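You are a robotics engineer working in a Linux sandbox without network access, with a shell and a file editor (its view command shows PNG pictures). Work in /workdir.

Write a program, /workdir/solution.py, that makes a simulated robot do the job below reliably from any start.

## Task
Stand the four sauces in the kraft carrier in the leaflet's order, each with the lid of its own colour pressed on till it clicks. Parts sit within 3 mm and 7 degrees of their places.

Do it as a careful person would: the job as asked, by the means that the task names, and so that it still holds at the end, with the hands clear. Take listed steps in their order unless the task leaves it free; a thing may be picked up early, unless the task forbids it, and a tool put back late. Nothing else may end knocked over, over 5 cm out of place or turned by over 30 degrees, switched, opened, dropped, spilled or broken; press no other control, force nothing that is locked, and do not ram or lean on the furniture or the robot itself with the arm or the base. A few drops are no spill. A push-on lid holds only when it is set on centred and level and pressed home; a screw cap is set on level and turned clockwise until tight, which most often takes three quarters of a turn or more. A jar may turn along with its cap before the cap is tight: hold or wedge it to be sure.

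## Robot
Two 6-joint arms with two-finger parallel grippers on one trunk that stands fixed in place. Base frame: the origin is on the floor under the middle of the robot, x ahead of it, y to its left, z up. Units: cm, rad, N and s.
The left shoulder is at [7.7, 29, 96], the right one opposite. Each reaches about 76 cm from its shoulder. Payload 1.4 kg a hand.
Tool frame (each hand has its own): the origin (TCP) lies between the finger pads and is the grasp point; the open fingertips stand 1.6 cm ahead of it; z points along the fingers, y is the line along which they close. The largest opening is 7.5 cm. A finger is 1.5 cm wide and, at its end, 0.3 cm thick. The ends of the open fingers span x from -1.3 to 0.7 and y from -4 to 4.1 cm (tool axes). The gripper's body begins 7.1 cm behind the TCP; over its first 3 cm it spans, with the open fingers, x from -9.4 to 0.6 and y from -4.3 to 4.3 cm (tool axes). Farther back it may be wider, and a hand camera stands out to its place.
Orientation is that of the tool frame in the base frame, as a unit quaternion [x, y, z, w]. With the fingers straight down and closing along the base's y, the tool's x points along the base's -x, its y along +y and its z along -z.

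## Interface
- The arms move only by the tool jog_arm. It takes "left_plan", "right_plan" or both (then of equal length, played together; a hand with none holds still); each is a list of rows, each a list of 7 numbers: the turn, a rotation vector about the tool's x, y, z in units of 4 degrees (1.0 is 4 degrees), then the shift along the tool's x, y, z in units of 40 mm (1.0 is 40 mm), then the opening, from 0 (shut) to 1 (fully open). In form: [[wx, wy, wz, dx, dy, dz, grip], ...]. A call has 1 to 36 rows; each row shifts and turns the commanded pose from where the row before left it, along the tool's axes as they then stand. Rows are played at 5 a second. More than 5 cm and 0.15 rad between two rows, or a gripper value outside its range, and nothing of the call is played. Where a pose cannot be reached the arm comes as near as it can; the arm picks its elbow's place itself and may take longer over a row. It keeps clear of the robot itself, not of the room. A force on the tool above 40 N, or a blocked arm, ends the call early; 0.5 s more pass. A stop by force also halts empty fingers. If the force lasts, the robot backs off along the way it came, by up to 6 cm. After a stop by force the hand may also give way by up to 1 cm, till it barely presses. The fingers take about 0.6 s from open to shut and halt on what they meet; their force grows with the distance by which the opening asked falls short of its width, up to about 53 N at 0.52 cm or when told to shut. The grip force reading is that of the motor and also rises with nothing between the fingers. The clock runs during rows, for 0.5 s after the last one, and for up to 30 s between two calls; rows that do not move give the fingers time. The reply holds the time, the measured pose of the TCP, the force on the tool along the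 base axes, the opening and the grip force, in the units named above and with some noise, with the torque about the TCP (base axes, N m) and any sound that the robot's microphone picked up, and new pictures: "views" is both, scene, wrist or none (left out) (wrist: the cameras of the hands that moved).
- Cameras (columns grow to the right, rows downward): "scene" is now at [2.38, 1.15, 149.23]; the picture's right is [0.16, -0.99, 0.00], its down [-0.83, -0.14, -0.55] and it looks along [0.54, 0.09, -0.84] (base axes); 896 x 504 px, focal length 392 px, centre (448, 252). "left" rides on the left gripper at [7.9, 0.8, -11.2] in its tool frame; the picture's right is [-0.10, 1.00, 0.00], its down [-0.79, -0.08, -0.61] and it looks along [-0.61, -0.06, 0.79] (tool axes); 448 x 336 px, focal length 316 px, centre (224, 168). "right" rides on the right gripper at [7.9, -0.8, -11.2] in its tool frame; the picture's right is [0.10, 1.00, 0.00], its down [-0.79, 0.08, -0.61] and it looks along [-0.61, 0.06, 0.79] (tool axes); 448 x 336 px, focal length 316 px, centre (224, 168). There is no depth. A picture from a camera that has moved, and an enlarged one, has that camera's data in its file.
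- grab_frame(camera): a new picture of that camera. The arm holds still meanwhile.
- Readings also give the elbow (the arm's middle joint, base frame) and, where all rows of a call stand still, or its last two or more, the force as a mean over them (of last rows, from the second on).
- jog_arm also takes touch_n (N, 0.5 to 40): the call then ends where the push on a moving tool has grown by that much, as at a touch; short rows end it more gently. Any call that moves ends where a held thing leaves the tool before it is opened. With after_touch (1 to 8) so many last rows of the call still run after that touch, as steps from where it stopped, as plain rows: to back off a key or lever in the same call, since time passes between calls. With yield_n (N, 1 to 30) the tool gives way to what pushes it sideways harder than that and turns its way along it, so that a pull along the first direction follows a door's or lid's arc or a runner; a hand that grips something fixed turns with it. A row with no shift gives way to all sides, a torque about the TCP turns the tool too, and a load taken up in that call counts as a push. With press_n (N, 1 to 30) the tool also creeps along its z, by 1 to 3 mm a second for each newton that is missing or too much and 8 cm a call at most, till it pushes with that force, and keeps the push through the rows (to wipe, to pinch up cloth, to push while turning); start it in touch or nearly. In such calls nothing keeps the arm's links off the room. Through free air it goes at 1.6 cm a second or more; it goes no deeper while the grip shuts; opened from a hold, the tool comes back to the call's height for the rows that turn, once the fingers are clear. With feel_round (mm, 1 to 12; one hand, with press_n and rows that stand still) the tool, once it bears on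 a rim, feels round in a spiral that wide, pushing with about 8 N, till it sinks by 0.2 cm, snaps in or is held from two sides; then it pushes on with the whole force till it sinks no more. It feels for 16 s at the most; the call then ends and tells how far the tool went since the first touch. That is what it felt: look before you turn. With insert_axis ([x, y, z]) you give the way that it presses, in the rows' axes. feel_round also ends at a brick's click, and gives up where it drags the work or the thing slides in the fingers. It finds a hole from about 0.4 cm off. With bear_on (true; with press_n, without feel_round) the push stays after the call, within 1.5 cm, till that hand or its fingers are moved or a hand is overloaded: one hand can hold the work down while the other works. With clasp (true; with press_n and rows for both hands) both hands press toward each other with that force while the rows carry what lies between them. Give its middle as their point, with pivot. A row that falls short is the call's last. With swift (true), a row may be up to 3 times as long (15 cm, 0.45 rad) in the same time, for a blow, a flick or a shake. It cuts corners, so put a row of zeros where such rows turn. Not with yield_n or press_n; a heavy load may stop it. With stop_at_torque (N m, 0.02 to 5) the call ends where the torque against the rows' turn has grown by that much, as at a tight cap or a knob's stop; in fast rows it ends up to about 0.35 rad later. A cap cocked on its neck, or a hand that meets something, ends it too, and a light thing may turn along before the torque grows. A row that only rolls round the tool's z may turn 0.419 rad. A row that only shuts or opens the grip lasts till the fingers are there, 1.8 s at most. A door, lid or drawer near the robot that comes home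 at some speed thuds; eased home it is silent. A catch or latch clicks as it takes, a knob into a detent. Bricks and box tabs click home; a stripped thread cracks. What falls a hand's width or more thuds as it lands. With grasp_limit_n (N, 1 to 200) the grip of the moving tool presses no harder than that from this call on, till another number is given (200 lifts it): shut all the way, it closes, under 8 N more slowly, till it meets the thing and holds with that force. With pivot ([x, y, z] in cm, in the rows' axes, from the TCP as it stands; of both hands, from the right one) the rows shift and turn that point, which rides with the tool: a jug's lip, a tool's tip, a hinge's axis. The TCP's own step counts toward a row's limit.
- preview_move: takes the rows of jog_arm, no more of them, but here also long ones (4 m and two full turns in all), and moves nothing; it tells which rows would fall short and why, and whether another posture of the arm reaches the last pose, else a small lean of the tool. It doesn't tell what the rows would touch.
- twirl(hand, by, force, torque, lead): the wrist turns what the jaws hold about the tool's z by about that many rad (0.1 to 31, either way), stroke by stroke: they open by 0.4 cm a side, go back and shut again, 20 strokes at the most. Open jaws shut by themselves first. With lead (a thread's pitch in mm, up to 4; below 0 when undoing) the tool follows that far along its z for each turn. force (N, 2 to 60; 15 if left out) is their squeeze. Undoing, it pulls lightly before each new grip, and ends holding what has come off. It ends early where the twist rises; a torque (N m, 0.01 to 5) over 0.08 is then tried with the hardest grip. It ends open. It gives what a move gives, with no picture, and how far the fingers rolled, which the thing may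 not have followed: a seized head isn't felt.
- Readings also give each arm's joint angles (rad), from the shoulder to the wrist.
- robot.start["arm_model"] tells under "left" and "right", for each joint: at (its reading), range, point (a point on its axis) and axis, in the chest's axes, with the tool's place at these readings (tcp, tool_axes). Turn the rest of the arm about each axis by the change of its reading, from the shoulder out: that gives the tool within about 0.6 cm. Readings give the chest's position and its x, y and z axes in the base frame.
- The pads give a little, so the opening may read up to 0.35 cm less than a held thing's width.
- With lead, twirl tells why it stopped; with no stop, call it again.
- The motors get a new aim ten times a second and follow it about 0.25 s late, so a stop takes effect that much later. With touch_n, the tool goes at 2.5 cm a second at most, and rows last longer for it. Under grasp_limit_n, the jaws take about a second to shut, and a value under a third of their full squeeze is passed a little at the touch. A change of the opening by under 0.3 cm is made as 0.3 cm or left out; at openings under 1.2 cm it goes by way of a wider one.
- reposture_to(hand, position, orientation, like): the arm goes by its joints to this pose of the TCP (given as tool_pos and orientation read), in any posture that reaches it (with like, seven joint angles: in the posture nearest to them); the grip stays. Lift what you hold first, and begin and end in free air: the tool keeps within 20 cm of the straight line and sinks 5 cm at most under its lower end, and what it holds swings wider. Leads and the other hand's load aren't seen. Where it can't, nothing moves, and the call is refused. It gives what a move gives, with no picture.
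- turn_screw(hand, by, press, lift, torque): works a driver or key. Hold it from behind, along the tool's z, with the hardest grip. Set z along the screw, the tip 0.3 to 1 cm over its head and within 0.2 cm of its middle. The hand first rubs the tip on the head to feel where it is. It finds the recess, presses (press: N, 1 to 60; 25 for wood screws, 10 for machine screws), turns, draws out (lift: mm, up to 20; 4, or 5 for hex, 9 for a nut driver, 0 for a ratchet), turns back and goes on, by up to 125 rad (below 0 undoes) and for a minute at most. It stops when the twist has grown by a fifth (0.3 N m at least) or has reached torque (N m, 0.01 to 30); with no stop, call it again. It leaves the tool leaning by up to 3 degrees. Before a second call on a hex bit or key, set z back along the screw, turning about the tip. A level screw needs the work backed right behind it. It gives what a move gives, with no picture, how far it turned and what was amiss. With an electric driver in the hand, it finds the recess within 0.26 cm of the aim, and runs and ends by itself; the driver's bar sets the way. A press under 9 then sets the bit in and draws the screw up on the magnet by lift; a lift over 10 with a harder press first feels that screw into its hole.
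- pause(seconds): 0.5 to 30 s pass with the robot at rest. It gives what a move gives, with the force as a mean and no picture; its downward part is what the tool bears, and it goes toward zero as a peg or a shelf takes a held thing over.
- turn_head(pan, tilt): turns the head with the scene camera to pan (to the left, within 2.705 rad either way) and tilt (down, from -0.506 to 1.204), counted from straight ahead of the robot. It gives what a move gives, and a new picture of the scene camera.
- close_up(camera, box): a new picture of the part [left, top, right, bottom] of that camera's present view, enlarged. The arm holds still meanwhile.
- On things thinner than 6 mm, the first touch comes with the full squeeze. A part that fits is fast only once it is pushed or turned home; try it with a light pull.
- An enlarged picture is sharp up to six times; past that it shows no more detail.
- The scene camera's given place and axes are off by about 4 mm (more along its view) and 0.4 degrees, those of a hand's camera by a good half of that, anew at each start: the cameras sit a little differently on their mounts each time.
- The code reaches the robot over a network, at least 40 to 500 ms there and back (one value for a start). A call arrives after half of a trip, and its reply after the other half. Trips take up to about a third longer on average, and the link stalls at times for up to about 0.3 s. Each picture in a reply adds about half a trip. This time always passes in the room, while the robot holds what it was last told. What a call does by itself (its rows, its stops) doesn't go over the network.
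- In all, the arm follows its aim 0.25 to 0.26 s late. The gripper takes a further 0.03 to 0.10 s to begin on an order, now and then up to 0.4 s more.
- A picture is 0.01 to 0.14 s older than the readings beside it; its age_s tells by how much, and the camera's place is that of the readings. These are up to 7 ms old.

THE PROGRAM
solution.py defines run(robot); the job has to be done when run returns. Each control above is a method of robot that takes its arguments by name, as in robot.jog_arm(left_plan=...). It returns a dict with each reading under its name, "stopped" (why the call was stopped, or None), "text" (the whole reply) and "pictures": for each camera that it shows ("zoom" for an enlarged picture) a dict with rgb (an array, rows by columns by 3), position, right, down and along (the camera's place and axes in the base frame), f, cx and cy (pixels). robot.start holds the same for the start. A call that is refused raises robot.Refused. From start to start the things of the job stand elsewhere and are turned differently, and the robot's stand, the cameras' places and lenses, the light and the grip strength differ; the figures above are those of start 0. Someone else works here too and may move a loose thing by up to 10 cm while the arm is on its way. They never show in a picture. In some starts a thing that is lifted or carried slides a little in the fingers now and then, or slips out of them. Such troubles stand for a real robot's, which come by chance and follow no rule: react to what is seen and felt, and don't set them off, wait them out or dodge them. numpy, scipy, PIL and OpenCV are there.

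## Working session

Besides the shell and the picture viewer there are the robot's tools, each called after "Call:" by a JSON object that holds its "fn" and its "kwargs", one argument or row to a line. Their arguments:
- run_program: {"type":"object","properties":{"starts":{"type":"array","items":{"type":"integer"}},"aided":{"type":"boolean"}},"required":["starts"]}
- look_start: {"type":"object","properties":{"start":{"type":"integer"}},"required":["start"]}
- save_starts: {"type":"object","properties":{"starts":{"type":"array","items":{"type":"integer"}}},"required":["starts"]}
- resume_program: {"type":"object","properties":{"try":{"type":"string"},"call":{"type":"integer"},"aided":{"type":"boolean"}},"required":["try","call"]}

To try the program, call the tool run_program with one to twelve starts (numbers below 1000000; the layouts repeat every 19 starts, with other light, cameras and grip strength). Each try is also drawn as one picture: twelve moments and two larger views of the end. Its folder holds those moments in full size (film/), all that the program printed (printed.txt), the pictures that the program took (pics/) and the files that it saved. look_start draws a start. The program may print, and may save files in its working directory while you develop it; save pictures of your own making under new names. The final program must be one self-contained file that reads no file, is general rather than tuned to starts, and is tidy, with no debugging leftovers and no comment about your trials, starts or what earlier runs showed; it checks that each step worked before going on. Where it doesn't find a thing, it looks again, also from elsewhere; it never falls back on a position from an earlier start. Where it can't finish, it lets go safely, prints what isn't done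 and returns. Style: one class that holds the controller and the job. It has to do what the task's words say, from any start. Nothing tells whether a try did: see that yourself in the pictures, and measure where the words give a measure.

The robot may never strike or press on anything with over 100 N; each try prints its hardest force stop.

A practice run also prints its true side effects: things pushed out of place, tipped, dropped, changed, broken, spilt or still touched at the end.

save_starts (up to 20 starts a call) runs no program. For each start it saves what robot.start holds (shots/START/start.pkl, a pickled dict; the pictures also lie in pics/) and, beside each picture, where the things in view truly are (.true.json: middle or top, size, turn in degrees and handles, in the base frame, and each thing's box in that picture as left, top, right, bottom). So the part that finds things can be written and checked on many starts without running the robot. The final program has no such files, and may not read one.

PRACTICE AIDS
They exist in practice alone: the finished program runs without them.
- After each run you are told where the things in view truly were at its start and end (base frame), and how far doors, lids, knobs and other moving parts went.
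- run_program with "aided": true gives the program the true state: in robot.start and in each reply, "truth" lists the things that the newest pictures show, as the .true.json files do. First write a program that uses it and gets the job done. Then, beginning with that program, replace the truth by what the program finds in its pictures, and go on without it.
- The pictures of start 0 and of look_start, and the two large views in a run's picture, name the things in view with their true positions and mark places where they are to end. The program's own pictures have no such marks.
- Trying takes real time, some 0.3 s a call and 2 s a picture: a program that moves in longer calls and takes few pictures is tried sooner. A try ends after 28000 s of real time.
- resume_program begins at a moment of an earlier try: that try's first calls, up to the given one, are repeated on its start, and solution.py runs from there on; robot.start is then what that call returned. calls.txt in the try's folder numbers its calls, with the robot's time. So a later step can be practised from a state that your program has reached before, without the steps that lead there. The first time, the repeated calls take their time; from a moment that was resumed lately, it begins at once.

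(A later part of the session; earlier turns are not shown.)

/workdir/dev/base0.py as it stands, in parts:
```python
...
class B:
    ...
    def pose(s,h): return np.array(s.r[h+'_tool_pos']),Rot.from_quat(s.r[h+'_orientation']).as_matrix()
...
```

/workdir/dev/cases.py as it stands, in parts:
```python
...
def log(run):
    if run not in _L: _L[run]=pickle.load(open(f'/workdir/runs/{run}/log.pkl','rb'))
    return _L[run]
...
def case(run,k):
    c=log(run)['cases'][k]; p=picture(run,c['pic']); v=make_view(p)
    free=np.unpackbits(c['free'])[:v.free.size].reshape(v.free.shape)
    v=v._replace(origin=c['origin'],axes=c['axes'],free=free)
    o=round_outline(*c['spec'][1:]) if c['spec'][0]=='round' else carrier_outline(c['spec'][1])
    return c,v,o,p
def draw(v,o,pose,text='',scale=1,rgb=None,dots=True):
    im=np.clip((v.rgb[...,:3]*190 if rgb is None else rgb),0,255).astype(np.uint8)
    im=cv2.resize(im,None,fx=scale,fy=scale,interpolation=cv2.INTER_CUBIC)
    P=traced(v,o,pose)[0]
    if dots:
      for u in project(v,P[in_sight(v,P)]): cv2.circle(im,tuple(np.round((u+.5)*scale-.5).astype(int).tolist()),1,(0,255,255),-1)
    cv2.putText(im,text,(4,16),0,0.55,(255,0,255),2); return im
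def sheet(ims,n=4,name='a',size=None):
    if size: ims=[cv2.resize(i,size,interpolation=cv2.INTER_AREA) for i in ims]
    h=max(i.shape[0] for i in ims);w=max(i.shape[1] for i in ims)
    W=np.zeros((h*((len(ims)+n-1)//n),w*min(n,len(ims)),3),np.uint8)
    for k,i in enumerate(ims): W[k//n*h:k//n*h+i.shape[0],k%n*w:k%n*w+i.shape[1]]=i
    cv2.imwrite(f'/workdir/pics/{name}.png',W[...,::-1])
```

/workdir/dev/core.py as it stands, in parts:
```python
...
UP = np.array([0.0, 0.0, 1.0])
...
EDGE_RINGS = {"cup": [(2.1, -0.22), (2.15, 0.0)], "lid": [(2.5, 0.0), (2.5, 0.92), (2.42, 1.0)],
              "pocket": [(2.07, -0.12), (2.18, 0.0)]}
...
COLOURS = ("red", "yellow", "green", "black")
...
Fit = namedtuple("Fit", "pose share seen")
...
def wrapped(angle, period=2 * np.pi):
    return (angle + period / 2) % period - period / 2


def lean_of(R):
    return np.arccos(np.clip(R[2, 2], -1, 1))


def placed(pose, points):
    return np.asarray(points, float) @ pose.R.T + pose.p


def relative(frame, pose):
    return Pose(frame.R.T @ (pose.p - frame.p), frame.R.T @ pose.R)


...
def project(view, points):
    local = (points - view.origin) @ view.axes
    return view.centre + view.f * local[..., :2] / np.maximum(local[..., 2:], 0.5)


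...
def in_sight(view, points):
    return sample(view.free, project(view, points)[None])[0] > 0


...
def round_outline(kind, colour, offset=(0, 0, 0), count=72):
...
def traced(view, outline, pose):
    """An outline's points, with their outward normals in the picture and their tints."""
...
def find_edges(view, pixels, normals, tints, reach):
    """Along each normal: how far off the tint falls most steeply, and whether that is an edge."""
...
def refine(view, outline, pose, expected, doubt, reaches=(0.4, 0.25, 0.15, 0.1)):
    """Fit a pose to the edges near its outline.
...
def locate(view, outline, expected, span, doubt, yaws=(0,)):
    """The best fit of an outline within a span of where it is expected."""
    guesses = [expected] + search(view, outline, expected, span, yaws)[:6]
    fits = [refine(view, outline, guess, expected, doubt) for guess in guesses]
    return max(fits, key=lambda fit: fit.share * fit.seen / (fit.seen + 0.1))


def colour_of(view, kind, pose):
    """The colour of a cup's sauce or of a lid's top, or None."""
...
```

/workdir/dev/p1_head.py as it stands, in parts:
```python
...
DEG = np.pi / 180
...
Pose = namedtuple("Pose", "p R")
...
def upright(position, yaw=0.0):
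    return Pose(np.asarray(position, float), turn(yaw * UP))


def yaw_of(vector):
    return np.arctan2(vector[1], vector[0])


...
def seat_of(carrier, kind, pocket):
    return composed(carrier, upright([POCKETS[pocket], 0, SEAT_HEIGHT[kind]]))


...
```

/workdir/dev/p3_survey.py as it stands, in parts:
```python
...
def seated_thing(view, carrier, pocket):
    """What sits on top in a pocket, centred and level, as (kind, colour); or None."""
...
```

Call:
{"fn": "run_program", "kwargs": {
  "starts": [0,1,7,13],
  "aided": true
}}

```text
start 0: the program ran to its end; ended at 389 s after 254 calls; force stops 0; side effects: sauce lid green is still touched; picture: runs/010_start0/film.png
truly, at the start (base frame, cm): kraft cup carrier middle [57.5, -0.3, 77.0], turned -93.0 degrees; yellow mustard sauce portion middle [45.5, 24.5, 78.1], turned -90.0 degrees; green herb sauce portion middle [53.5, 32.5, 78.1], turned -90.0 degrees; black soy sauce portion middle [45.5, 32.5, 78.1], turned -90.0 degrees; red sauce lid middle [60.2, -23.0, 76.9], turned -101.0 degrees; yellow sauce lid middle [50.8, -29.4, 76.9], turned -101.0 degrees; green sauce lid middle [58.6, -30.9, 76.9], turned -101.0 degrees; black sauce lid middle [52.3, -21.5, 76.9], turned -101.0 degrees; scalloped lunch box right front flap middle [37.2, -58.7, 89.9], turned to 82.6 degrees (shut 0.0, open 90.0); scalloped lunch box front wall middle [46.3, -55.2, 91.3], turned to 71.9 degrees (shut 0.0, open 90.0); scalloped lunch box right wall middle [36.5, -62.9, 84.5], turned to 69.4 degrees (shut 0.0, open 90.0); scalloped lunch box left front flap middle [55.6, -58.0, 90.0], turned to 82.5 degrees (shut 0.0, open 90.0); white cup tray middle [49.5, 28.5, 76.4], turned -90.0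 degrees; scalloped lunch box left wall middle [56.8, -62.1, 84.5], turned to 69.0 degrees (shut 0.0, open 90.0); scalloped lunch box back wall middle [46.9, -70.4, 77.0], turned to 57.3 degrees (shut 0.0, open 90.0); grey lid tray middle [55.5, -26.2, 76.4], turned -101.0 degrees
truly, at the end (base frame, cm): kraft cup carrier middle [39.3, 0.3, 77.0], turned -95.0 degrees; yellow mustard sauce portion middle [39.5, 3.4, 78.0], turned -135.0 degrees; green herb sauce portion middle [39.0, -2.7, 78.0], turned -151.0 degrees; black soy sauce portion middle [38.7, -8.9, 78.0], turned -146.0 degrees; red sauce lid middle [39.9, 9.6, 79.4], turned -60.0 degrees; yellow sauce lid middle [39.5, 3.4, 79.4], turned -59.0 degrees; green sauce lid middle [39.0, -4.1, 83.3], turned -45.0 degrees; black sauce lid middle [52.4, -21.5, 76.9], turned -101.0 degrees; grey lid tray middle [55.6, -26.2, 76.4], turned -101.0 degrees; white cup tray middle [49.5, 28.5, 76.4], turned -90.0 degrees
truly, parts that move: scalloped lunch box right front flap turns from 0 (shut) to 90 (open) degrees: 82.6 at the start, 82.6 to 82.6 on the way, 82.6 at the end; scalloped lunch box front wall turns from 0 (shut) to 90 (open) degrees: 71.9 at the start, 71.9 to 71.9 on the way, 71.9 at the end; scalloped lunch box right wall turns from 0 (shut) to 90 (open) degrees: 69.4 at the start, 69.4 to 69.4 on the way, 69.4 at the end; scalloped lunch box left front flap turns from 0 (shut) to 90 (open) degrees: 82.5 at the start, 82.5 to 82.5 on the way, 82.5 at the end; scalloped lunch box left wall turns from 0 (shut) to 90 (open) degrees: 69 at the start, 69 to 69 on the way, 69 at the end; scalloped lunch box back wall turns from 0 (shut) to 90 (open) degrees: 57.3 at the start, 57.3 to 57.3 on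 the way, 57.3 at the end; box blank right back flap turns from 0 (shut) to 90 (open) degrees: 0 at the start, 0 to 0 on the way, 0 at the end; scalloped lunch box right back flap turns from 0 (shut) to 90 (open) degrees: 77.7 at the start, 77.7 to 77.7 on the way, 77.7 at the end

start 1: the program ran to its end; ended at 192 s after 119 calls; force stops 0; side effects: sauce cup red is still touched; picture: runs/010_start1/film.png
truly, at the start (base frame, cm): kraft cup carrier middle [47.6, -1.0, 77.0], turned 29.0 degrees; red chilli sauce portion middle [45.1, 15.0, 78.1], turned -178.0 degrees; yellow mustard sauce portion middle [34.6, 17.9, 78.1], turned -90.0 degrees; green herb sauce portion middle [41.4, 22.0, 78.1], turned 132.0 degrees; black soy sauce portion middle [34.6, 25.9, 78.1], turned -90.0 degrees; red sauce lid middle [47.7, -26.8, 76.9], turned -91.0 degrees; yellow sauce lid middle [39.5, -34.7, 76.9], turned -91.0 degrees; green sauce lid middle [47.5, -34.8, 76.9], turned -91.0 degrees; black sauce lid middle [39.7, -26.7, 76.9], turned -91.0 degrees; white cup tray middle [38.6, 21.9, 76.4], turned -90.0 degrees; grey lid tray middle [43.6, -30.7, 76.4], turned -91.0 degrees
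truly, at the end (base frame, cm): kraft cup carrier middle [39.4, -0.3, 77.0], turned 32.0 degrees; red chilli sauce portion middle [46.9, 4.6, 83.6], turned 178.0 degrees; yellow mustard sauce portion middle [42.1, 1.3, 78.0], turned -70.0 degrees; green herb sauce portion middle [41.4, 22.0, 78.1], turned 132.0 degrees; black soy sauce portion middle [34.6, 25.9, 78.1], turned -90.0 degrees; red sauce lid middle [47.7, -26.8, 76.9], turned -91.0 degrees; yellow sauce lid middle [39.5, -34.7, 76.9], turned -91.0 degrees; green sauce lid middle [47.5, -34.8, 76.9], turned -91.0 degrees; black sauce lid middle [39.7, -26.7, 76.9], turned -91.0 degrees; white cup tray middle [38.6, 21.9, 76.4], turned -90.0 degrees; scalloped lunch box front wall middle [36.3, -60.2, 91.3], turned to 71.9 degrees (shut 0.0, open 90.0); scalloped lunch box right front flap middle [27.2, -63.7, 89.9], turned to 82.6 degrees (shut 0.0, open 90.0); scalloped lunch box right wall middle [26.5, -67.9, 84.5], turned to 69.4 degrees (shut 0.0, open 90.0); sauce set leaflet middle [77.0, 13.2, 89.6], turned -81.0 degrees; grey lid tray middle [43.6, -30.7, 76.4], turned -91.0 degrees; scalloped lunch box left wall middle [46.8, -67.1, 84.5], turned to 69.0 degrees (shut 0.0, open 90.0)
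truly, parts that move: scalloped lunch box front wall turns from 0 (shut) to 90 (open) degrees: 71.9 at the start, 71.9 to 71.9 on the way, 71.9 at the end; scalloped lunch box right front flap turns from 0 (shut) to 90 (open) degrees: 82.6 at the start, 82.6 to 82.6 on the way, 82.6 at the end; scalloped lunch box right wall turns from 0 (shut) to 90 (open) degrees: 69.4 at the start, 69.4 to 69.4 on the way, 69.4 at the end; scalloped lunch box left front flap turns from 0 (shut) to 90 (open) degrees: 82.5 at the start, 82.5 to 82.5 on the way, 82.5 at the end; scalloped lunch box left wall turns from 0 (shut) to 90 (open) degrees: 69 at the start, 69 to 69 on the way, 69 at the end

start 7: the program ran to its end; ended at 241 s after 152 calls; force stops 0; side effects: sauce cup yellow is still touched; picture: runs/010_start7/film.png
truly, at the start (base frame, cm): kraft cup carrier middle [55.3, -2.3, 77.0], turned -16.0 degrees; red chilli sauce portion middle [47.2, 19.2, 78.1], turned -105.0 degrees; yellow mustard sauce portion middle [40.8, 19.0, 78.1], turned -90.0 degrees; green herb sauce portion middle [51.5, 28.9, 78.1], turned 83.0 degrees; black soy sauce portion middle [40.8, 27.0, 78.1], turned -90.0 degrees; red sauce lid middle [53.9, -28.2, 76.9], turned -95.0 degrees; yellow sauce lid middle [45.2, -35.5, 76.9], turned -95.0 degrees; green sauce lid middle [53.2, -36.1, 76.9], turned -95.0 degrees; black sauce lid middle [45.9, -27.5, 76.9], turned -95.0 degrees; scalloped lunch box right front flap middle [32.2, -63.7, 89.9], turned to 82.6 degrees (shut 0.0, open 90.0); scalloped lunch box front wall middle [41.3, -60.2, 91.3], turned to 71.9 degrees (shut 0.0, open 90.0); scalloped lunch box right wall middle [31.5, -67.9, 84.5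], turned to 69.4 degrees (shut 0.0, open 90.0); scalloped lunch box left front flap middle [50.6, -62.9, 90.0], turned to 82.5 degrees (shut 0.0, open 90.0); white cup tray middle [44.8, 23.0, 76.4], turned -90.0 degrees; scalloped lunch box left wall middle [51.8, -67.1, 84.5], turned to 69.0 degrees (shut 0.0, open 90.0); grey lid tray middle [49.5, -31.8, 76.4], turned -95.0 degrees
truly, at the end (base frame, cm): kraft cup carrier middle [39.7, -4.9, 77.0], turned 42.0 degrees; red chilli sauce portion middle [46.6, 1.2, 78.0], turned -127.0 degrees; yellow mustard sauce portion middle [42.5, -2.1, 84.0], turned -67.0 degrees; green herb sauce portion middle [37.4, -7.0, 78.0], turned -11.0 degrees; black soy sauce portion middle [40.8, 27.0, 78.1], turned -90.0 degrees; red sauce lid middle [53.9, -28.2, 76.9], turned -95.0 degrees; green sauce lid middle [53.2, -36.1, 76.9], turned -95.0 degrees; black sauce lid middle [45.9, -27.5, 76.9], turned -95.0 degrees; white cup tray middle [44.8, 23.0, 76.4], turned -90.0 degrees; grey lid tray middle [49.5, -31.8, 76.4], turned -95.0 degrees
truly, parts that move: scalloped lunch box right front flap turns from 0 (shut) to 90 (open) degrees: 82.6 at the start, 82.6 to 82.6 on the way, 82.6 at the end; scalloped lunch box front wall turns from 0 (shut) to 90 (open) degrees: 71.9 at the start, 71.9 to 71.9 on the way, 71.9 at the end; scalloped lunch box right wall turns from 0 (shut) to 90 (open) degrees: 69.4 at the start, 69.4 to 69.4 on the way, 69.4 at the end; scalloped lunch box left front flap turns from 0 (shut) to 90 (open) degrees: 82.5 at the start, 82.5 to 82.5 on the way, 82.5 at the end; scalloped lunch box left wall turns from 0 (shut) to 90 (open) degrees: 69 at the start, 69 to 69 on the way, 69 at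 the end; scalloped lunch box back wall turns from 0 (shut) to 90 (open) degrees: 57.3 at the start, 57.3 to 57.3 on the way, 57.3 at the end; box blank right back flap turns from 0 (shut) to 90 (open) degrees: 0 at the start, 0 to 0 on the way, 0 at the end

start 13: the program ran to its end; ended at 249 s after 159 calls; force stops 0; side effects: sauce lid red is still touched; picture: runs/010_start13/film.png
truly, at the start (base frame, cm): kraft cup carrier middle [55.7, -0.8, 77.0], turned 148.0 degrees; red chilli sauce portion middle [54.5, 18.1, 78.1], turned 25.0 degrees; yellow mustard sauce portion middle [43.9, 17.5, 78.1], turned -80.0 degrees; green herb sauce portion middle [50.5, 26.7, 78.1], turned -80.0 degrees; black soy sauce portion middle [42.6, 25.3, 78.1], turned -80.0 degrees; red sauce lid middle [58.5, -27.5, 76.9], turned -81.0 degrees; yellow sauce lid middle [51.8, -36.6, 76.9], turned -81.0 degrees; green sauce lid middle [59.7, -35.4, 76.9], turned -81.0 degrees; black sauce lid middle [50.6, -28.7, 76.9], turned -81.0 degrees; scalloped lunch box right front flap middle [37.2, -63.7, 89.9], turned to 82.6 degrees (shut 0.0, open 90.0); scalloped lunch box front wall middle [46.3, -60.2, 91.3], turned to 71.9 degrees (shut 0.0, open 90.0); scalloped lunch box right wall middle [36.5, -67.9, 84.5], turned to 69.4 degrees (shut 0.0, open 90.0); white cup tray middle [47.2, 22.1, 76.4], turned -80.0 degrees; scalloped lunch box left front flap middle [55.6, -63.0, 90.0], turned to 82.5 degrees (shut 0.0, open 90.0); scalloped lunch box left wall middle [56.8, -67.1, 84.5], turned to 69.0 degrees (shut 0.0, open 90.0); grey lid tray middle [55.1, -32.0, 76.4], turned -81.0 degrees
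truly, at the end (base frame, cm): kraft cup carrier middle [36.3, -3.7, 77.0], turned 88.0 degrees; red chilli sauce portion middle [36.6, 5.6, 78.0], turned 4.0 degrees; yellow mustard sauce portion middle [36.4, -0.5, 78.0], turned -103.0 degrees; green herb sauce portion middle [36.2, -6.7, 78.0], turned -125.0 degrees; black soy sauce portion middle [36.1, -13.1, 78.0], turned -125.0 degrees; red sauce lid middle [35.9, 4.8, 83.6], turned -33.0 degrees; yellow sauce lid middle [51.8, -36.6, 76.9], turned -81.0 degrees; green sauce lid middle [59.7, -35.4, 76.9], turned -81.0 degrees; black sauce lid middle [50.6, -28.7, 76.9], turned -81.0 degrees; white cup tray middle [47.2, 22.1, 76.4], turned -80.0 degrees; grey lid tray middle [55.1, -32.0, 76.4], turned -81.0 degrees
truly, parts that move: scalloped lunch box right front flap turns from 0 (shut) to 90 (open) degrees: 82.6 at the start, 82.6 to 82.6 on the way, 82.6 at the end; scalloped lunch box front wall turns from 0 (shut) to 90 (open) degrees: 71.9 at the start, 71.9 to 71.9 on the way, 71.9 at the end; scalloped lunch box right wall turns from 0 (shut) to 90 (open) degrees: 69.4 at the start, 69.4 to 69.4 on the way, 69.4 at the end; scalloped lunch box left front flap turns from 0 (shut) to 90 (open) degrees: 82.5 at the start, 82.5 to 82.5 on the way, 82.5 at the end; scalloped lunch box left wall turns from 0 (shut) to 90 (open) degrees: 69 at the start, 69 to 69 on the way, 69 at the end; box blank right back flap turns from 0 (shut) to 90 (open) degrees: 0 at the start, 0 to 0 on the way, 0 at the end
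```

```bash
cd /workdir; for s in 0 1 7 13; do echo == $s; grep -E "Trouble|!!|Error|press|TRUE|SLIDE" runs/010_start$s/printed.txt | cut -c1-210; done; grep -B3 -A22 -m1 Traceback runs/010_start0/printed.txt | grep -v "^ *[~^]*$"| cut -c1-150
```

```text
== 0
   TRUE carrier [57.5, -0.3, 77.0] -93.0 0 
SLIDE 1.1s 65.13236942640317 ('left', array([-6.2 , -0.77,  0.61]), 2.1, array([39.89, -0.41, 78.  ]), -92, np.float64(51.96402794600436))
Trouble: the carrier is not where it was
   TRUE carrier [50.0, 4.0, 77.0] -94.0 0 
SLIDE 0.2s 62.36442117868184 ('left', array([-3.48,  0.  ,  0.76]), np.float64(6.6), array([39.87, -0.59, 78.  ]), -94, np.float64(51.91295909220456))
   TRUE carrier [39.9, -0.4, 77.0] -95.0 0 
   TRUE carrier [39.6, 0.0, 77.0] -93.0 0 red_cup -0.01,0.01,z78.0 t0
Trouble: the yellow cup is not to be seen
   TRUE carrier [39.6, 0.0, 77.0] -93.0 0 red_cup -0.01,0.01,z78.0 t0
   TRUE carrier [39.4, 0.2, 77.0] -94.0 0 yellow_cup -0.11,0.08,z78.0 t0 | red_cup -0.02,-0.05,z78.0 t0
   TRUE carrier [39.4, 0.3, 77.0] -94.0 0 yellow_cup -0.01,-0.02,z78.0 t0 | green_cup -0.09,-0.09,z78.0 t0 | red_cup -0.02,-0.05,z78.0 t0
   TRUE carrier [39.3, 0.3, 77.0] -95.0 0 yellow_cup -0.11,0.02,z78.0 t0 | green_cup -0.18,-0.05,z78.0 t0 | black_cup -0.07,0.10,z78.0 t0 | red_cup -0.02,-0.21,z78.0 t0
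  !! 186 jog_arm None {'heard': 'snap'}
   press True [(-6, -5, 3), (-3, -3, 6), (-7, -7, 8), (-4, -3, 10), (-5, -5, 12), (-6, -4, 16), (-2, -2, 0)]
   TRUE carrier [39.3, 0.3, 77.0] -94.0 0 yellow_cup -0.01,-0.02,z78.0 t0 | green_cup -0.09,-0.09,z78.0 t0 | black_cup 0.03,-0.05,z78.0 t0 | red_lid 0.08,-0.04,z79.4 t0 | red_cup 0.08,-0.04,z78.0 t0
  !! 224 jog_arm None {'heard': 'snap'}
   press True [(4, 2, 9), (3, 2, 11), (2, 1, 13), (3, 2, 16), (-2, -3, 5)]
   TRUE carrier [39.3, 0.3, 77.0] -95.0 0 yellow_cup -0.01,-0.07,z78.0 t0 | green_cup -0.09,-0.04,z78.0 t0 | black_cup -0.08,0.20,z78.0 t0 | red_lid -0.02,-0.21,z79.4 t0 | yellow_lid -0.01,-0.07,z79.4 t0 | red_
Trouble: the green cup is not where it was
Trouble: there is no free place
Trouble: there is no free place
Trouble: there is no free place
Trouble: there is no free place
    raise RuntimeError("there is no free place")
RuntimeError: there is no free place
== 1
   TRUE carrier [47.6, -1.0, 77.0] 29.0 0 
SLIDE 0.2s 59.46131094024218 ('right', array([ 0.38, -0.  ,  0.76]), np.float64(6.6), array([39.62, -2.73, 78.  ]), -150, np.float64(52.49677491324652))
   TRUE carrier [40.9, -1.1, 77.0] 29.0 0 
   TRUE carrier [40.8, -1.0, 77.0] 30.0 0 red_cup -0.12,-0.10,z78.0 t0
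   TRUE carrier [40.5, -0.9, 77.0] 29.0 0 red_cup -0.12,0.06,z78.0 t0 | yellow_cup -0.10,0.05,z78.0 t0
Trouble: the red cup does not go home
Trouble: there is no free place
Trouble: there is no free place
Trouble: there is no free place
Trouble: there is no free place
    raise RuntimeError("there is no free place")
RuntimeError: there is no free place
== 7
   TRUE carrier [55.3, -2.3, 77.0] -16.0 0 
SLIDE 0.6s 68.68839952583035 ('left', array([-10.38,   0.  ,   0.76]), np.float64(6.6), array([38.33,  0.88, 78.  ]), -61, np.float64(52.387418710428705))
Trouble: the carrier is not where it was
   TRUE carrier [55.3, -2.3, 77.0] -16.0 0 
SLIDE 0.4s 68.47763647993635 ('right', array([-10.38,   0.  ,   0.76]), np.float64(6.6), array([41.13, -5.06, 78.  ]), 44, np.float64(52.312932671578075))
   TRUE carrier [39.7, -5.8, 77.0] 43.0 0 
   TRUE carrier [39.7, -5.8, 77.0] 43.0 0 red_cup -0.11,0.18,z78.0 t0
   TRUE carrier [39.2, -5.6, 77.0] 42.0 0 red_cup -0.10,0.06,z78.0 t0 | yellow_cup -0.06,0.09,z78.0 t0
   TRUE carrier [39.2, -5.6, 77.0] 42.0 0 red_cup -0.10,0.06,z78.0 t0 | yellow_cup -0.06,0.09,z78.0 t0 | green_cup 0.05,0.05,z78.0 t0
Trouble: the yellow cup does not go home
Trouble: there is no free place
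Trouble: there is no free place
Trouble: there is no free place
Trouble: there is no free place
    raise RuntimeError("there is no free place")
RuntimeError: there is no free place
== 13
   TRUE carrier [55.7, -0.8, 77.0] 148.0 0 
SLIDE 0.4s 67.17409061443131 ('left', array([-10.38,   0.  ,   0.76]), np.float64(6.6), array([35.45, -3.87, 78.  ]), -92, np.float64(52.07788749582338))
   TRUE carrier [36.5, -4.0, 77.0] 88.0 0 
   TRUE carrier [36.4, -3.8, 77.0] 88.0 0 red_cup 0.00,0.12,z78.0 t0
   TRUE carrier [36.3, -3.8, 77.0] 88.0 0 red_cup 0.00,0.02,z78.0 t0 | yellow_cup 0.10,0.01,z78.0 t0
   TRUE carrier [36.3, -3.7, 77.0] 88.0 0 red_cup 0.00,0.02,z78.0 t0 | yellow_cup 0.10,0.01,z78.0 t0 | green_cup 0.10,-0.00,z78.0 t0
   TRUE carrier [36.3, -3.7, 77.0] 88.0 0 red_cup 0.00,0.02,z78.0 t0 | yellow_cup 0.10,0.01,z78.0 t0 | green_cup 0.10,-0.00,z78.0 t0 | black_cup -0.10,-0.13,z78.0 t0
Trouble: the red cup is not where it was
Trouble: there is no free place
Trouble: there is no free place
Trouble: there is no free place
Trouble: there is no free place
    raise RuntimeError("there is no free place")
RuntimeError: there is no free place
   drive 253 dq [-2  1  3  0 -5 -4] dp [-0.05 -0.04 -0.09]
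Trouble: there is no free place
   drive 254 dq [ 2  1  1 -7  3  3] dp [ 0.12  0.06 -0.06]
Traceback (most recent call last):
  File "solution.py", line 1219, in run
    try: j.work()
  File "solution.py", line 1129, in work
    self.clear_hands()
  File "solution.py", line 1104, in clear_hands
    self.put_down(hand)
  File "solution.py", line 1024, in put_down
    raise RuntimeError("there is no free place")
RuntimeError: there is no free place
LEFT [('lid', 2), ('lid', 3)]
```

```bash
cd /workdir/dev; cat > t13.py <<'E'
# seated things in head views versus truth
from cases import *
import sys
ims=[];good=[];bad=[]
for run in sys.argv[1:]:
  for k,c in enumerate(log(run)['cases']):
    if c['who']!='find_carrier': continue
    c,v,o,p=case(run,k); e=Pose(*c['expected']); f=locate(v,o,e,c['span'],c['doubt'],c['yaws'])
    ray=f.pose.p-v.origin; err=ray*(78-f.pose.p[2])/ray[2]; v=v._replace(origin=v.origin+err); C=upright(f.pose.p+err,yaw_of(f.pose.R[:,0]))
    T=p['T']; tc=T['kraft cup carrier']; off=np.array(tc['centre'])-C.p
    for j in range(4):
        s=seat_of(C,'cup',j).p+off; tr=None
        for n,t in sorted(T.items(),key=lambda x:x[1]['centre'][2]):
            if 'sauce' in n and np.hypot(*(np.array(t['centre'])-s)[:2])<1 and t['centre'][2]<80: tr=('lid' if 'lid' in n else 'cup',n.split()[0])
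        got=seated_thing(v,C,j)
        if tr:
            st=seat_of(C,tr[0],j); ff=refine(v,round_outline(*tr),st,st,(0.3,0.1,1*DEG,1.0)); good.append(ff.share)
        if got!=tr:
            print(run,k,j,'true',tr,'got',got,tr and ('%.2f'%ff.share,ff.pose.p-st.p,colour_of(v,tr[0],st)),'carrier %.2f'%f.share)
            u=project(v,seat_of(C,'cup',j).p).astype(int); im=draw(v,round_outline(*(tr or got)),ff.pose if tr else seat_of(C,got[0],j),'',2)
            ims.append(np.pad(im,((150,150),(150,150),(0,0)))[2*u[1]:2*u[1]+300,2*u[0]:2*u[0]+300])
print(len(good),np.percentile(good,[0,5,25,50,75]))
if ims: sheet(ims[:12],6)
E
python3 t13.py 010_start0 010_start1 010_start7 010_start13; cd ..; grep -v drive runs/010_start1/printed.txt | tail -n +52 | grep -v '^ *$' | head -42 | cut -c1-150
```

```text
010_start1 73 0 true ('cup', 'red') got None ('0.46', array([-0.09, -0.02, -0.01]), 'red') carrier 0.64
010_start7 115 1 true ('cup', 'yellow') got None ('0.43', array([-0.09,  0.05, -0.01]), 'yellow') carrier 0.68
38 [0.43 0.6  0.74 0.88 0.94]
   off [ 0.3  -0.12 -0.41] lean 0.3 F [1.7, -1.3, 2.5]
   grip left 5.569999999999999 None -> 5.57 0.0
 [73] find_carrier c77 share 0.64 seen 1.00 dp [ 0.31 -0.14 -0.94] dw [ 0.   -0.01 -0.69]
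SURVEY c80 t=129 [40.06 -1.13 78.  ] -151 {1: ('cup', 'yellow')} ['bc', 'bl', 'gc', 'gl', 'rc', 'rl', 'yl']
   TRUE carrier [40.5, -0.9, 77.0] 29.0 0 red_cup -0.12,0.06,z78.0 t0 | yellow_cup -0.10,0.05,z78.0 t0
PLAN cup left lean 10 [15, 15] [48.    3.39 79.81] [48.17  3.43 79.7 ]
 [88] sight_thing c82 share 1.00 seen 1.00 dp [ 0.33  0.31 -0.31] dw [-1.27  3.28  0.  ]
 [89] sight_thing c84 share 1.00 seen 1.00 dp [-0.06 -0.13  0.14] dw [ 0.04  0.19 -0.  ]
   nudge 1 [0.49 0.02 2.52] -> [ 0.18 -0.05  2.53]
 [90] sight_thing c87 share 0.99 seen 1.00 dp [-0.04  0.07  0.06] dw [ 0.   -0.09 -0.  ]
   grip left 0 10 -> 4.27 10.4
 [91] sight_held c89 share 0.99 seen 1.00 dp [ 0.42 -0.19  0.02] dw [-0.26 -2.06 -0.  ]
 [92] sight_held c92 share 0.88 seen 1.00 dp [-0.01  0.   -0.  ] dw [-0.24  0.05  0.  ]
 [93] sight_carrier c92 share 0.73 seen 0.32 dp [ 0.35 -0.19  0.12] dw [-0.52 -0.68  0.52]
   off [-0.26  0.12  5.17] lean 0.9 F [-12.1, 6.4, -2.8]
 [94] sight_held c94 share 0.92 seen 1.00 dp [-0. -0.  0.] dw [-0.04 -0.06  0.  ]
 [95] sight_carrier c94 share 0.85 seen 0.27 dp [-0.17  0.05 -0.33] dw [ 0.09 -1.3   0.05]
   off [ 0.41 -0.13  3.37] lean 1.1 F [0.6, -1.6, 2.0]
   nudge 4 [ 0.41 -0.13  3.37] -> [-0.09  0.03  3.19]
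 [96] sight_held c100 share 0.93 seen 1.00 dp [ 0.13 -0.05 -0.06] dw [ 5.5  16.32  0.  ]
 [97] sight_carrier c100 share 0.82 seen 0.18 dp [ 0.08 -0.04 -0.06] dw [ 0.29 -0.32  0.3 ]
   off [ 0.46 -0.17  0.82] lean 16.2 F [7.2, -3.2, -0.2]
 [98] sight_held c102 share 0.99 seen 1.00 dp [-0.08  0.03  0.05] dw [0.13 0.44 0.  ]
 [99] sight_carrier c102 share 0.78 seen 0.25 dp [-0.58  0.29 -0.19] dw [-0.15  0.11  1.35]
   off [ 0.34 -0.31  3.44] lean 1.4 F [7.4, -4.0, -2.6]
 [100] sight_held c104 share 0.96 seen 1.00 dp [ 0.01 -0.   -0.01] dw [ 0.   -0.03 -0.  ]
 [101] sight_carrier c104 share 0.73 seen 0.27 dp [ 0.14 -0.04  0.05] dw [0.05 0.28 0.25]
   off [-0.25  0.13  2.23] lean 0.4 F [7.8, -4.2, -2.3]
   nudge 2 [-0.25  0.13  2.23] -> [-0.03  0.03  2.24]
 [102] sight_held c108 share 0.51 seen 1.00 dp [-0.27  0.23 -0.45] dw [ 0.47 -0.55 -0.  ]
 [103] sight_carrier c108 share 0.95 seen 0.14 dp [-0.23  0.12 -0.08] dw [0.86 0.57 1.17]
   off [ 0.45 -0.19 -0.47] lean 2.1 F [-0.5, -0.9, 4.3]
 [104] sight_held c110 share 0.46 seen 1.00 dp [ 0.32 -0.29 -0.25] dw [-2.16 -0.35  0.  ]
 [105] sight_carrier c110 share 0.88 seen 0.24 dp [-0.18  0.03  0.07] dw [-0.8  -0.2  -0.34]
   off [ 0.45 -0.29  3.24] lean 1.4 F [-1.0, 0.2, -4.9]
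 [106] sight_held c112 share 0.49 seen 1.00 dp [-0.65  0.11  0.42] dw [-1.06  1.98  0.  ]
 [107] sight_carrier c112 share 0.82 seen 0.24 dp [ 0.04 -0.03 -0.  ] dw [0.44 0.47 0.13]
   off [-0.66  0.05  3.17] lean 2.5 F [7.1, -3.5, 0.2]
   nudge 2 [-0.66  0.05  3.17] -> [-0.02 -0.02  3.31]
 [108] sight_held c116 share 0.46 seen 1.00 dp [ 0.32  0.18 -0.12] dw [ 1.83  0.31 -0.  ]
 [109] sight_carrier c116 share 0.94 seen 0.16 dp [-0.07  0.06  0.03] dw [0.28 0.29 0.59]
   off [ 0.58 -0.03 -0.37] lean 1.3 F [0.5, 0.4, 3.0]
```

View /workdir/pics/a.png

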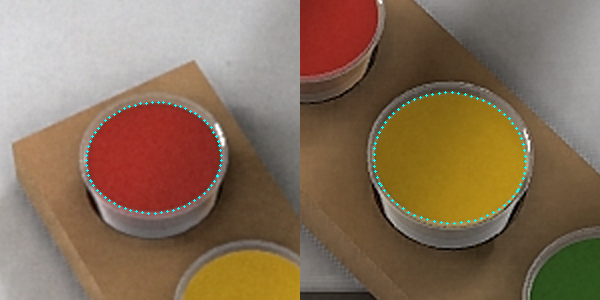

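```bash
cd /workdir; for s in 0 1 7 13; do grep -A4 "nudge" runs/010_start$s/printed.txt | python3 -c "
import sys,re
for b in sys.stdin.read().split('--\n'):
    L=b.strip().split('\n')
    if len(L)>=5 and 'off' in L[4]: print('$s',L[0].split('->')[1],'|',L[1].split('dq')[1],'| held',L[2].split('dp')[1].split('dw')[0],'| car',L[3].split('dp')[1].split('dw')[0],'|',L[4].split('off')[1].split('F')[0])
"; done
```

```text
0  [ 0.09 -0.03  2.46] |  [ 0 -5 -1 -1  3  2] dp [ 0.12 -0.05  0.2 ] | held  [ 0.03 -0.02 -0.04]  | car  [-0.16  0.1   0.01]  |  [ 0.34 -0.17 -0.06] lean 0.7 
0  [-0.04 -0.06  2.5 ] |  [ 0 -5  5 -4  1  2] dp [-0.03  0.01  0.07] | held  [ 0.03 -0.02 -0.04]  | car  [-0.21  0.2   0.01]  |  [ 0.27 -0.21 -0.18] lean 0.8 
0  [-0.01  0.02  1.93] |  [-1 -8  4 -6 -1 -3] dp [ 0.12 -0.05  0.22] | held  [ 0.02 -0.03 -0.03]  | car  [-0.1   0.1  -0.11]  |  [ 0.24 -0.17  0.08] lean 1.0 
0  [-0.06  0.03  2.19] |  [ 0 -1 -5  4 -4  0] dp [-0.   -0.11  0.16] | held  [ 0.02 -0.04 -0.04]  | car  [-0.06  0.08 -0.14]  |  [ 0.13 -0.27  0.01] lean 0.5 
0  [ 0.03 -0.04  2.16] |  [ 4 -6  4 -6  1 -2] dp [-0.05 -0.21  0.21] | held  [ 0.01 -0.02 -0.03]  | car  [-0.12 -0.12 -0.2 ]  |  [ 0.18 -0.13  0.15] lean 0.8 
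0  [-0.01 -0.    1.02] |  [ 0 -5 10 -8  1 -3] dp [ 0.03 -0.04  0.01] | held  [-0.17 -0.1   0.33]  | car  [-0.22 -0.09 -0.1 ]  |  [ 0.07 -0.04  0.63] lean 5.1 
0  [-0.06 -0.06  0.8 ] |  [  1  -2 -17  20   2  -3] dp [0.04 0.03 0.51] | held  [ 0.15  0.05 -0.27]  | car  [ 0.01  0.03 -0.06]  |  [0.19 0.04 0.51] lean 4.8 
1  [ 0.09 -0.05  1.65] |  [ 1 -2  1  5 -2  3] dp [-0.14 -0.01  0.1 ] | held  [ 0.01 -0.01  0.  ]  | car  [-0.16  0.1  -0.11]  |  [ 0.06 -0.16  0.  ] lean 0.2 
1  [ 0.03 -0.01  2.35] |  [ 0  4 -1 -3  1  1] dp [ 0.04 -0.02 -0.15] | held  [ 0.   -0.    0.01]  | car  [-0.27  0.13  0.08]  |  [ 0.3  -0.12 -0.41] lean 0.3 
1  [-0.09  0.03  3.19] |  [ -2 -21  -3   1   0   0] dp [ 0.37 -0.12  1.07] | held  [ 0.13 -0.05 -0.06]  | car  [ 0.08 -0.04 -0.06]  |  [ 0.46 -0.17  0.82] lean 16.2 
1  [-0.03  0.03  2.24] |  [ -1   1   0 -19   4  -2] dp [ 0.41 -0.14  0.08] | held  [-0.27  0.23 -0.45]  | car  [-0.23  0.12 -0.08]  |  [ 0.45 -0.19 -0.47] lean 2.1 
1  [-0.02 -0.02  3.31] |  [ -1  -1   6 -15  -1  -1] dp [ 0.15 -0.06 -0.05] | held  [ 0.32  0.18 -0.12]  | car  [-0.07  0.06  0.03]  |  [ 0.58 -0.03 -0.37] lean 1.3 
7  [ 0.04 -0.04  1.54] |  [ 2 -7 11 -6  2  1] dp [-0.08 -0.01  0.08] | held  [-0.    0.01  0.02]  | car  [-0.17  0.04 -0.16]  |  [ 0.09 -0.04  0.04] lean 0.4 
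7  [-0.01  0.07  1.94] |  [ 3  1 10 -1  5  2] dp [-0.26  0.16 -0.32] | held  [ 0.09 -0.   -0.07]  | car  [-0.55  0.15 -0.12]  |  [ 0.33  0.07 -0.48] lean 0.7 
7  [ 0.   -0.03  2.46] |  [ 4  0 -1 -1  1 -1] dp [-0.09 -0.16  0.03] | held  [-0.01 -0.07 -0.06]  | car  [-0.09 -0.   -0.07]  |  [ 0.01 -0.24 -0.16] lean 0.1 
7  [-0.05  0.    2.37] |  [  1  -9   8 -45  -1   7] dp [0.71 0.64 0.19] | held  [-0.65 -0.29 -0.09]  | car  [-0.23 -0.19  0.02]  |  [ 0.31  0.53 -0.08] lean 10.0 
7  [ 0.05 -0.01  2.83] |  [  3  -7 -16  48   6   2] dp [-0.36 -0.23  0.5 ] | held  [ 0.05  0.07 -0.05]  | car  [ 0.1   0.19 -0.02]  |  [-0.43 -0.41  0.37] lean 1.4 
7  [-0.01 -0.09  1.76] |  [  0 -12  -3  13   1  -2] dp [ 0.03 -0.01  0.55] | held  [-0.08 -0.05  0.07]  | car  [ 0.52  0.43 -0.07]  |  [-0.55 -0.51  0.47] lean 0.1 
13  [-0.05  0.05  2.44] |  [ 1 -4  2  0  0  2] dp [-0.06 -0.05  0.11] | held  [ 0.04 -0.04 -0.03]  | car  [-0.14  0.04 -0.02]  |  [ 0.16 -0.13 -0.06] lean 0.0 
13  [ 0.02 -0.04  2.14] |  [ 0 -6  4 -4 -1  1] dp [ 0.05 -0.06  0.17] | held  [ 0.04 -0.04 -0.04]  | car  [-0.06  0.01 -0.12]  |  [ 0.15 -0.14  0.08] lean 0.3 
13  [0.01 0.04 1.92] |  [-2 -7  6 -6 -7  0] dp [ 0.02 -0.08  0.19] | held  [ 0.03 -0.05 -0.05]  | car  [-0.13  0.07 -0.14]  |  [ 0.2  -0.22  0.05] lean 0.4 
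13  [-0.07  0.06  2.4 ] |  [ -1 -31   3  10   2  -2] dp [ 0.18 -0.05  1.41] | held  [ 0.04 -0.06 -0.05]  | car  [-0.25 -0.8  -0.22]  |  [0.43 0.71 1.45] lean 3.3 
13  [ 0.03 -0.02  2.58] |  [  0 -13   7 -10  -1   2] dp [ 0.1  -0.2   0.47] | held  [ 0.02 -0.04 -0.03]  | car  [ 0.04 -0.12  0.  ]  |  [ 0.11 -0.13  0.26] lean 0.9 
```

```bash
cd /workdir/dev; cat > t14.py <<'E'
# ring calibration: share as a function of ring model
from cases import *
import core, sys
runs=['010_start0','010_start1','010_start7','010_start13']
data={'cup':[], 'lid':[]}
for run in runs:
  for k,c in enumerate(log(run)['cases']):
    if c['spec'][0]=='round' and c['fit'][1]>0.45:
        c,v,o,p=case(run,k); data[c['spec'][1]].append((c['who'],v,c['spec'][1:],Pose(*c['fit'][0]),c))
def score(kind,rings):
    core.EDGE_RINGS[kind]=rings; out={}
    for who,v,th,pose,c in data[kind]:
        f=refine(v,round_outline(*th),pose,pose,(1,1,0.5*DEG if who=='loose_thing' else 3*DEG,0.001) if who!='loose_thing' else (2,0.05,0.3*DEG,1))
        out.setdefault(who,[]).append((f.share,np.linalg.norm(f.pose.p-v.origin)-np.linalg.norm(pose.p-v.origin),lean_of(f.pose.R)/DEG))
    print(kind,rings,{w:np.round(np.mean(a,axis=0),3).tolist() for w,a in out.items()})
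for rings in ([(2.1,-0.22),(2.15,0)],[(2.1,-0.22)],[(2.05,-0.22)],[(2.0,-0.22)],[(2.15,-0.22)],[(2.05,-0.22),(2.15,0)]): score('cup',rings)
for rings in ([(2.5, 0.0), (2.5, 0.92), (2.42, 1.0)],[(2.5,0),(2.5,1)],[(2.5,0),(2.5,.85),(2.35,1)],[(2.47,0),(2.47,.85),(2.35,1)]): score('lid',rings)
E
python3 t14.py
```

```text
cup [(2.1, -0.22), (2.15, 0)] {'loose_thing': [0.632, 0.0, 0.18], 'sight_thing': [0.948, -0.004, 1.215], 'sight_held': [0.874, -0.018, 1.143]}
cup [(2.1, -0.22)] {'loose_thing': [0.421, 0.011, 0.147], 'sight_thing': [0.861, 0.022, 2.337], 'sight_held': [0.807, 0.011, 2.176]}
cup [(2.05, -0.22)] {'loose_thing': [0.525, 0.021, 0.173], 'sight_thing': [0.863, -0.367, 2.32], 'sight_held': [0.811, -0.333, 2.121]}
cup [(2.0, -0.22)] {'loose_thing': [0.202, 0.026, 0.106], 'sight_thing': [0.855, -0.758, 2.297], 'sight_held': [0.81, -0.683, 2.138]}
cup [(2.15, -0.22)] {'loose_thing': [0.225, -0.001, 0.111], 'sight_thing': [0.866, 0.413, 2.351], 'sight_held': [0.803, 0.322, 2.296]}
cup [(2.05, -0.22), (2.15, 0)] {'loose_thing': [0.55, 0.015, 0.165], 'sight_thing': [0.89, -0.37, 1.648], 'sight_held': [0.832, -0.304, 1.234]}
lid [(2.5, 0.0), (2.5, 0.92), (2.42, 1.0)] {'loose_thing': [0.454, -0.0, 0.075], 'sight_thing': [0.833, 0.029, 1.344], 'sight_held': [0.685, 0.018, 3.02]}
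lid [(2.5, 0), (2.5, 1)] {'loose_thing': [0.39, -0.013, 0.093], 'sight_thing': [0.802, 0.179, 1.237], 'sight_held': [0.688, 0.159, 2.71]}
lid [(2.5, 0), (2.5, 0.85), (2.35, 1)] {'loose_thing': [0.29, 0.005, 0.054], 'sight_thing': [0.822, -0.086, 1.562], 'sight_held': [0.664, -0.052, 3.249]}
lid [(2.47, 0), (2.47, 0.85), (2.35, 1)] {'loose_thing': [0.126, 0.007, 0.046], 'sight_thing': [0.835, -0.284, 1.206], 'sight_held': [0.684, -0.256, 3.201]}
```

```bash
cd /workdir/dev; cat > t15.py <<'E'
# calibrate ring of seated things against the carrier's own edges
from cases import *
import core, sys
runs=sys.argv[2:]; KIND=sys.argv[1]
rows=[]
for run in runs:
  for k,c in enumerate(log(run)['cases']):
    if c['spec'][0]!='carrier' or not c['spec'][1] or c['fit'][1]<0.55: continue
    c,v,o,p=case(run,k); cont=c['spec'][1]
    def own(eye):
        P,T,I=o(eye); m=P[:,2]<0.05; return P[m],T[m],I[m]
    C0=Pose(*c['fit'][0]); head=c['who']=='find_carrier'
    f=refine(v,own,C0,C0,(2,1.5,0.1*DEG,.2) if head else (.3,.3,1*DEG,2*DEG),(0.15,0.1))
    if f.share<0.6 or f.seen<0.25: continue
    C=f.pose
    for j,(kind,col) in cont.items():
        if kind!=KIND: continue
        seat=seat_of(C,kind,j); oo=round_outline(kind,col)
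        ff=refine(v,oo,seat,seat,(0.3,0.3,0.1*DEG,.001))
        if ff.seen<0.85 or ff.share<0.6: continue
        ray=seat.p-v.origin; d=np.linalg.norm(ray); ray/=d; h=np.r_[ray[:2],0]; h/=np.linalg.norm(h)
        # radius by fitting with z fixed
        best=[]
        base=np.array(core.EDGE_RINGS[kind])
        for dr in np.arange(-0.1,0.061,0.01):
            core.EDGE_RINGS[kind]=base+[dr,0]; o2=round_outline(kind,col); g=refine(v,o2,ff.pose,seat,(0.3,0.02,0.1*DEG,.001),(0.15,0.1))
            P,N,I=traced(v,o2,g.pose); m=in_sight(v,P); off,sh=find_edges(v,project(v,P[m]),N[m],I[m],0.12*v.f/d)
            best.append((abs(np.median(off[sh])),dr,g.share,(g.pose.p-seat.p)@h))
        core.EDGE_RINGS[kind]=base
        b=min(best); rows.append((head,COLOURS.index(col),b[1],b[2],b[3],np.hypot(*ray[:2])/-ray[2]))
R=np.array(rows)
for hd in (1,0):
  for col in range(4):
    m=(R[:,0]==hd)&(R[:,1]==col)
    if m.any(): print('head' if hd else 'hand',COLOURS[col],m.sum(),'dr %.3f +- %.3f share %.2f outward %.3f +- %.3f tan %.2f'%(R[m,2].mean(),R[m,2].std(),R[m,3].mean(),R[m,4].mean(),R[m,4].std(),R[m,5].mean()))
E
python3 t15.py cup 010_start0 010_start1 010_start7 010_start13;python3 t15.py lid 010_start0
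```

```text
head red 13 dr -0.013 +- 0.019 share 0.90 outward -0.097 +- 0.043 tan 0.56
head yellow 9 dr -0.020 +- 0.028 share 0.85 outward -0.069 +- 0.064 tan 0.52
head green 7 dr -0.020 +- 0.000 share 0.95 outward -0.096 +- 0.026 tan 0.51
head black 4 dr -0.020 +- 0.000 share 0.96 outward 0.042 +- 0.009 tan 0.53
head red 2 dr -0.040 +- 0.060 share 0.65 outward -0.061 +- 0.070 tan 0.55
head yellow 1 dr 0.020 +- 0.000 share 0.76 outward -0.114 +- 0.000 tan 0.53
```

```bash
cd /workdir/dev; cat > t16.py <<'E'
# estimated (held - carrier) against truth, in (outward, left, up)
from cases import *
import core, sys
def errors(runs,refit=True):
  rows=[]
  for run in runs:
    L=log(run)['cases']
    for k,c in enumerate(L[:-1]):
      if c['who']!='sight_held' or L[k+1]['who']!='sight_carrier' or L[k+1]['pic']!=c['pic']: continue
      c,v,o,p=case(run,k); c2,v2,o2,_=case(run,k+1)
      if refit:
        f=locate(v,o,Pose(*c['expected']),c['span'],c['doubt']); g=refine(v2,o2,Pose(*c2['fit'][0]),Pose(*c2['expected']),c2['doubt'],(0.15,0.1))
      else: f=Fit(Pose(*c['fit'][0]),*c['fit'][1:]); g=Fit(Pose(*c2['fit'][0]),*c2['fit'][1:])
      kind,col=c['spec'][1:]; T=p['T']; tc=T['kraft cup carrier']
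      t=[t for n,t in T.items() if n.startswith(col) and ('sauce lid' if kind=='lid' else 'portion') in n][0]
      yaw=yaw_of(g.pose.R[:,0]); TC=upright([*tc['centre'][:2],78],yaw+wrapped(tc['yaw']*DEG-yaw,np.pi))
      centre=placed(f.pose,[0,0,-1.7 if kind=='cup' else 0.5])
      e=relative(g.pose,upright(centre)).p-relative(TC,upright(t['centre'])).p; e=TC.R@e
      h=centre-v.origin; h[2]=0; h/=np.linalg.norm(h)
      rows.append((run,k,kind,col,e@h,e@np.cross(UP,h),e[2],f.share,g.share,t['centre'][2],t['tilt'],lean_of(g.pose.R.T@f.pose.R)/DEG))
  return rows
if __name__=='__main__':
  R=errors(sys.argv[2:],sys.argv[1]=='r')
  for kind in ('cup','lid'):
    for col in COLOURS:
      A=np.array([r[4:] for r in R if r[2]==kind and r[3]==col])
      if len(A): print(kind,col,len(A),'median',np.median(A[:,:3],axis=0),'sd',A[:,:3].std(axis=0),'share',np.percentile(A[:,3],[5,50]),'carrier',np.percentile(A[:,4],[5,50]))
  for r in R:
    if np.linalg.norm(r[4:7])>float(__import__('os').environ.get('TH',9)): print(r[:4],np.array(r[4:]))
E
TH=0 python3 t16.py n 010_start0 010_start13
```

```text
cup red 9 median [ 0.42 -0.02 -0.61] sd [0.09 0.06 0.12] share [0.95 0.97] carrier [0.71 0.76]
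cup yellow 6 median [ 0.46 -0.01 -0.46] sd [0.06 0.01 0.03] share [0.91 0.96] carrier [0.74 0.78]
cup green 6 median [ 0.37 -0.09 -0.42] sd [0.07 0.03 0.14] share [0.96 0.97] carrier [0.64 0.73]
cup black 9 median [ 0.44 -0.12 -0.32] sd [0.2  0.14 0.09] share [0.96 0.99] carrier [0.43 0.73]
lid red 4 median [ 0.14 -0.07  0.03] sd [0.24 0.07 0.22] share [0.54 0.62] carrier [0.75 0.86]
lid yellow 3 median [ 0.06 -0.01  0.12] sd [0.07 0.04 0.21] share [0.64 0.64] carrier [0.59 0.8 ]
lid green 1 median [-0.04  0.17  0.05] sd [0. 0. 0.] share [0.61 0.61] carrier [0.83 0.83]
('010_start0', 68, 'cup', 'red') [ 0.48 -0.02 -0.67  0.97  0.71 83.1   1.    0.91]
('010_start0', 70, 'cup', 'red') [ 0.5  -0.02 -0.61  0.97  0.71 81.1   1.    0.35]
('010_start0', 72, 'cup', 'red') [ 0.42 -0.09 -0.66  0.97  0.76 78.6   1.    0.67]
('010_start0', 74, 'cup', 'red') [ 0.47 -0.01 -0.66  0.97  0.77 81.7   2.    0.92]
('010_start0', 76, 'cup', 'red') [ 0.49 -0.01 -0.6   0.97  0.75 81.1   1.    0.1 ]
('010_start0', 78, 'cup', 'red') [ 0.41 -0.12 -0.68  0.96  0.91 78.5   1.    0.77]
('010_start0', 118, 'cup', 'yellow') [ 0.51 -0.04 -0.5   0.99  0.73 83.6   1.    2.8 ]
('010_start0', 120, 'cup', 'yellow') [ 0.53 -0.01 -0.48  0.92  0.78 80.6   1.    0.93]
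('010_start0', 122, 'cup', 'yellow') [ 0.48 -0.02 -0.42  0.96  0.79 78.5   2.    1.  ]
('010_start0', 143, 'cup', 'green') [ 0.37 -0.08 -0.78  0.99  0.7  83.5   2.    1.25]
('010_start0', 145, 'cup', 'green') [ 0.37 -0.1  -0.45  0.97  0.64 80.8   1.    0.96]
('010_start0', 147, 'cup', 'green') [ 0.49 -0.02 -0.39  1.    0.79 78.4   1.    0.49]
('010_start0', 166, 'cup', 'black') [ 0.55 -0.09 -0.39  0.99  0.69 83.3   1.    4.  ]
('010_start0', 168, 'cup', 'black') [ 0.61 -0.12 -0.49  1.    0.43 80.5   2.    1.22]
('010_start0', 170, 'cup', 'black') [ 0.44 -0.11 -0.45  0.96  0.78 78.6   3.    0.77]
('010_start0', 191, 'lid', 'red') [ 0.2  -0.06  0.03  0.56  0.74 82.8   1.    2.71]
('010_start0', 193, 'lid', 'red') [ 0.27 -0.17 -0.3   0.68  0.94 81.    2.    7.02]
('010_start0', 195, 'lid', 'red') [ 0.09 -0.09  0.03  0.83  0.96 80.    4.    5.06]
('010_start0', 212, 'lid', 'yellow') [-0.01  0.01  0.32  0.64  0.57 83.1   1.    1.12]
('010_start0', 214, 'lid', 'yellow') [ 0.06 -0.01  0.12  0.72  0.8  80.5   0.    1.07]
('010_start0', 216, 'lid', 'yellow') [ 0.17 -0.09 -0.19  0.64  0.85 80.1   1.    4.79]
('010_start0', 231, 'lid', 'green') [-0.04  0.17  0.05  0.61  0.83 82.6   0.    4.8 ]
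('010_start13', 45, 'cup', 'red') [ 0.29 -0.11 -0.51  0.94  0.76 83.3   1.    1.51]
('010_start13', 47, 'cup', 'red') [ 0.23 -0.06 -0.39  0.96  0.83 80.9   1.    0.18]
('010_start13', 49, 'cup', 'red') [ 0.3   0.1  -0.36  0.99  0.88 78.3   1.    0.03]
('010_start13', 72, 'cup', 'yellow') [ 0.41  0.   -0.48  0.9   0.76 83.    2.    2.64]
('010_start13', 74, 'cup', 'yellow') [ 0.35 -0.01 -0.43  1.    0.77 80.7   1.    0.24]
('010_start13', 76, 'cup', 'yellow') [ 0.43 -0.01 -0.42  0.96  0.89 78.5   1.    0.27]
('010_start13', 97, 'cup', 'green') [ 0.33 -0.11 -0.37  0.96  0.76 82.9   2.    2.45]
('010_start13', 99, 'cup', 'green') [ 0.28 -0.12 -0.38  0.96  0.64 80.4   1.    0.56]
('010_start13', 101, 'cup', 'green') [ 0.45 -0.08 -0.45  0.97  0.81 78.5   1.    0.41]
('010_start13', 120, 'cup', 'black') [ 0.42 -0.09 -0.24  0.99  0.73 82.8   1.    4.08]
('010_start13', 122, 'cup', 'black') [ 1.05 -0.55 -0.26  0.99  0.43 80.5   3.    0.55]
('010_start13', 124, 'cup', 'black') [ 0.39 -0.16 -0.25  0.96  0.86 79.7   2.    3.33]
('010_start13', 126, 'cup', 'black') [ 0.43 -0.12 -0.32  0.99  0.79 81.6   2.    0.11]
('010_start13', 128, 'cup', 'black') [ 0.34 -0.13 -0.26  0.99  0.73 81.2   3.    0.43]
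('010_start13', 130, 'cup', 'black') [ 0.44 -0.15 -0.34  1.    0.94 78.6   3.    0.93]
('010_start13', 147, 'lid', 'red') [-0.34  0.02  0.31  0.54  0.79 82.2   2.    3.25]
```

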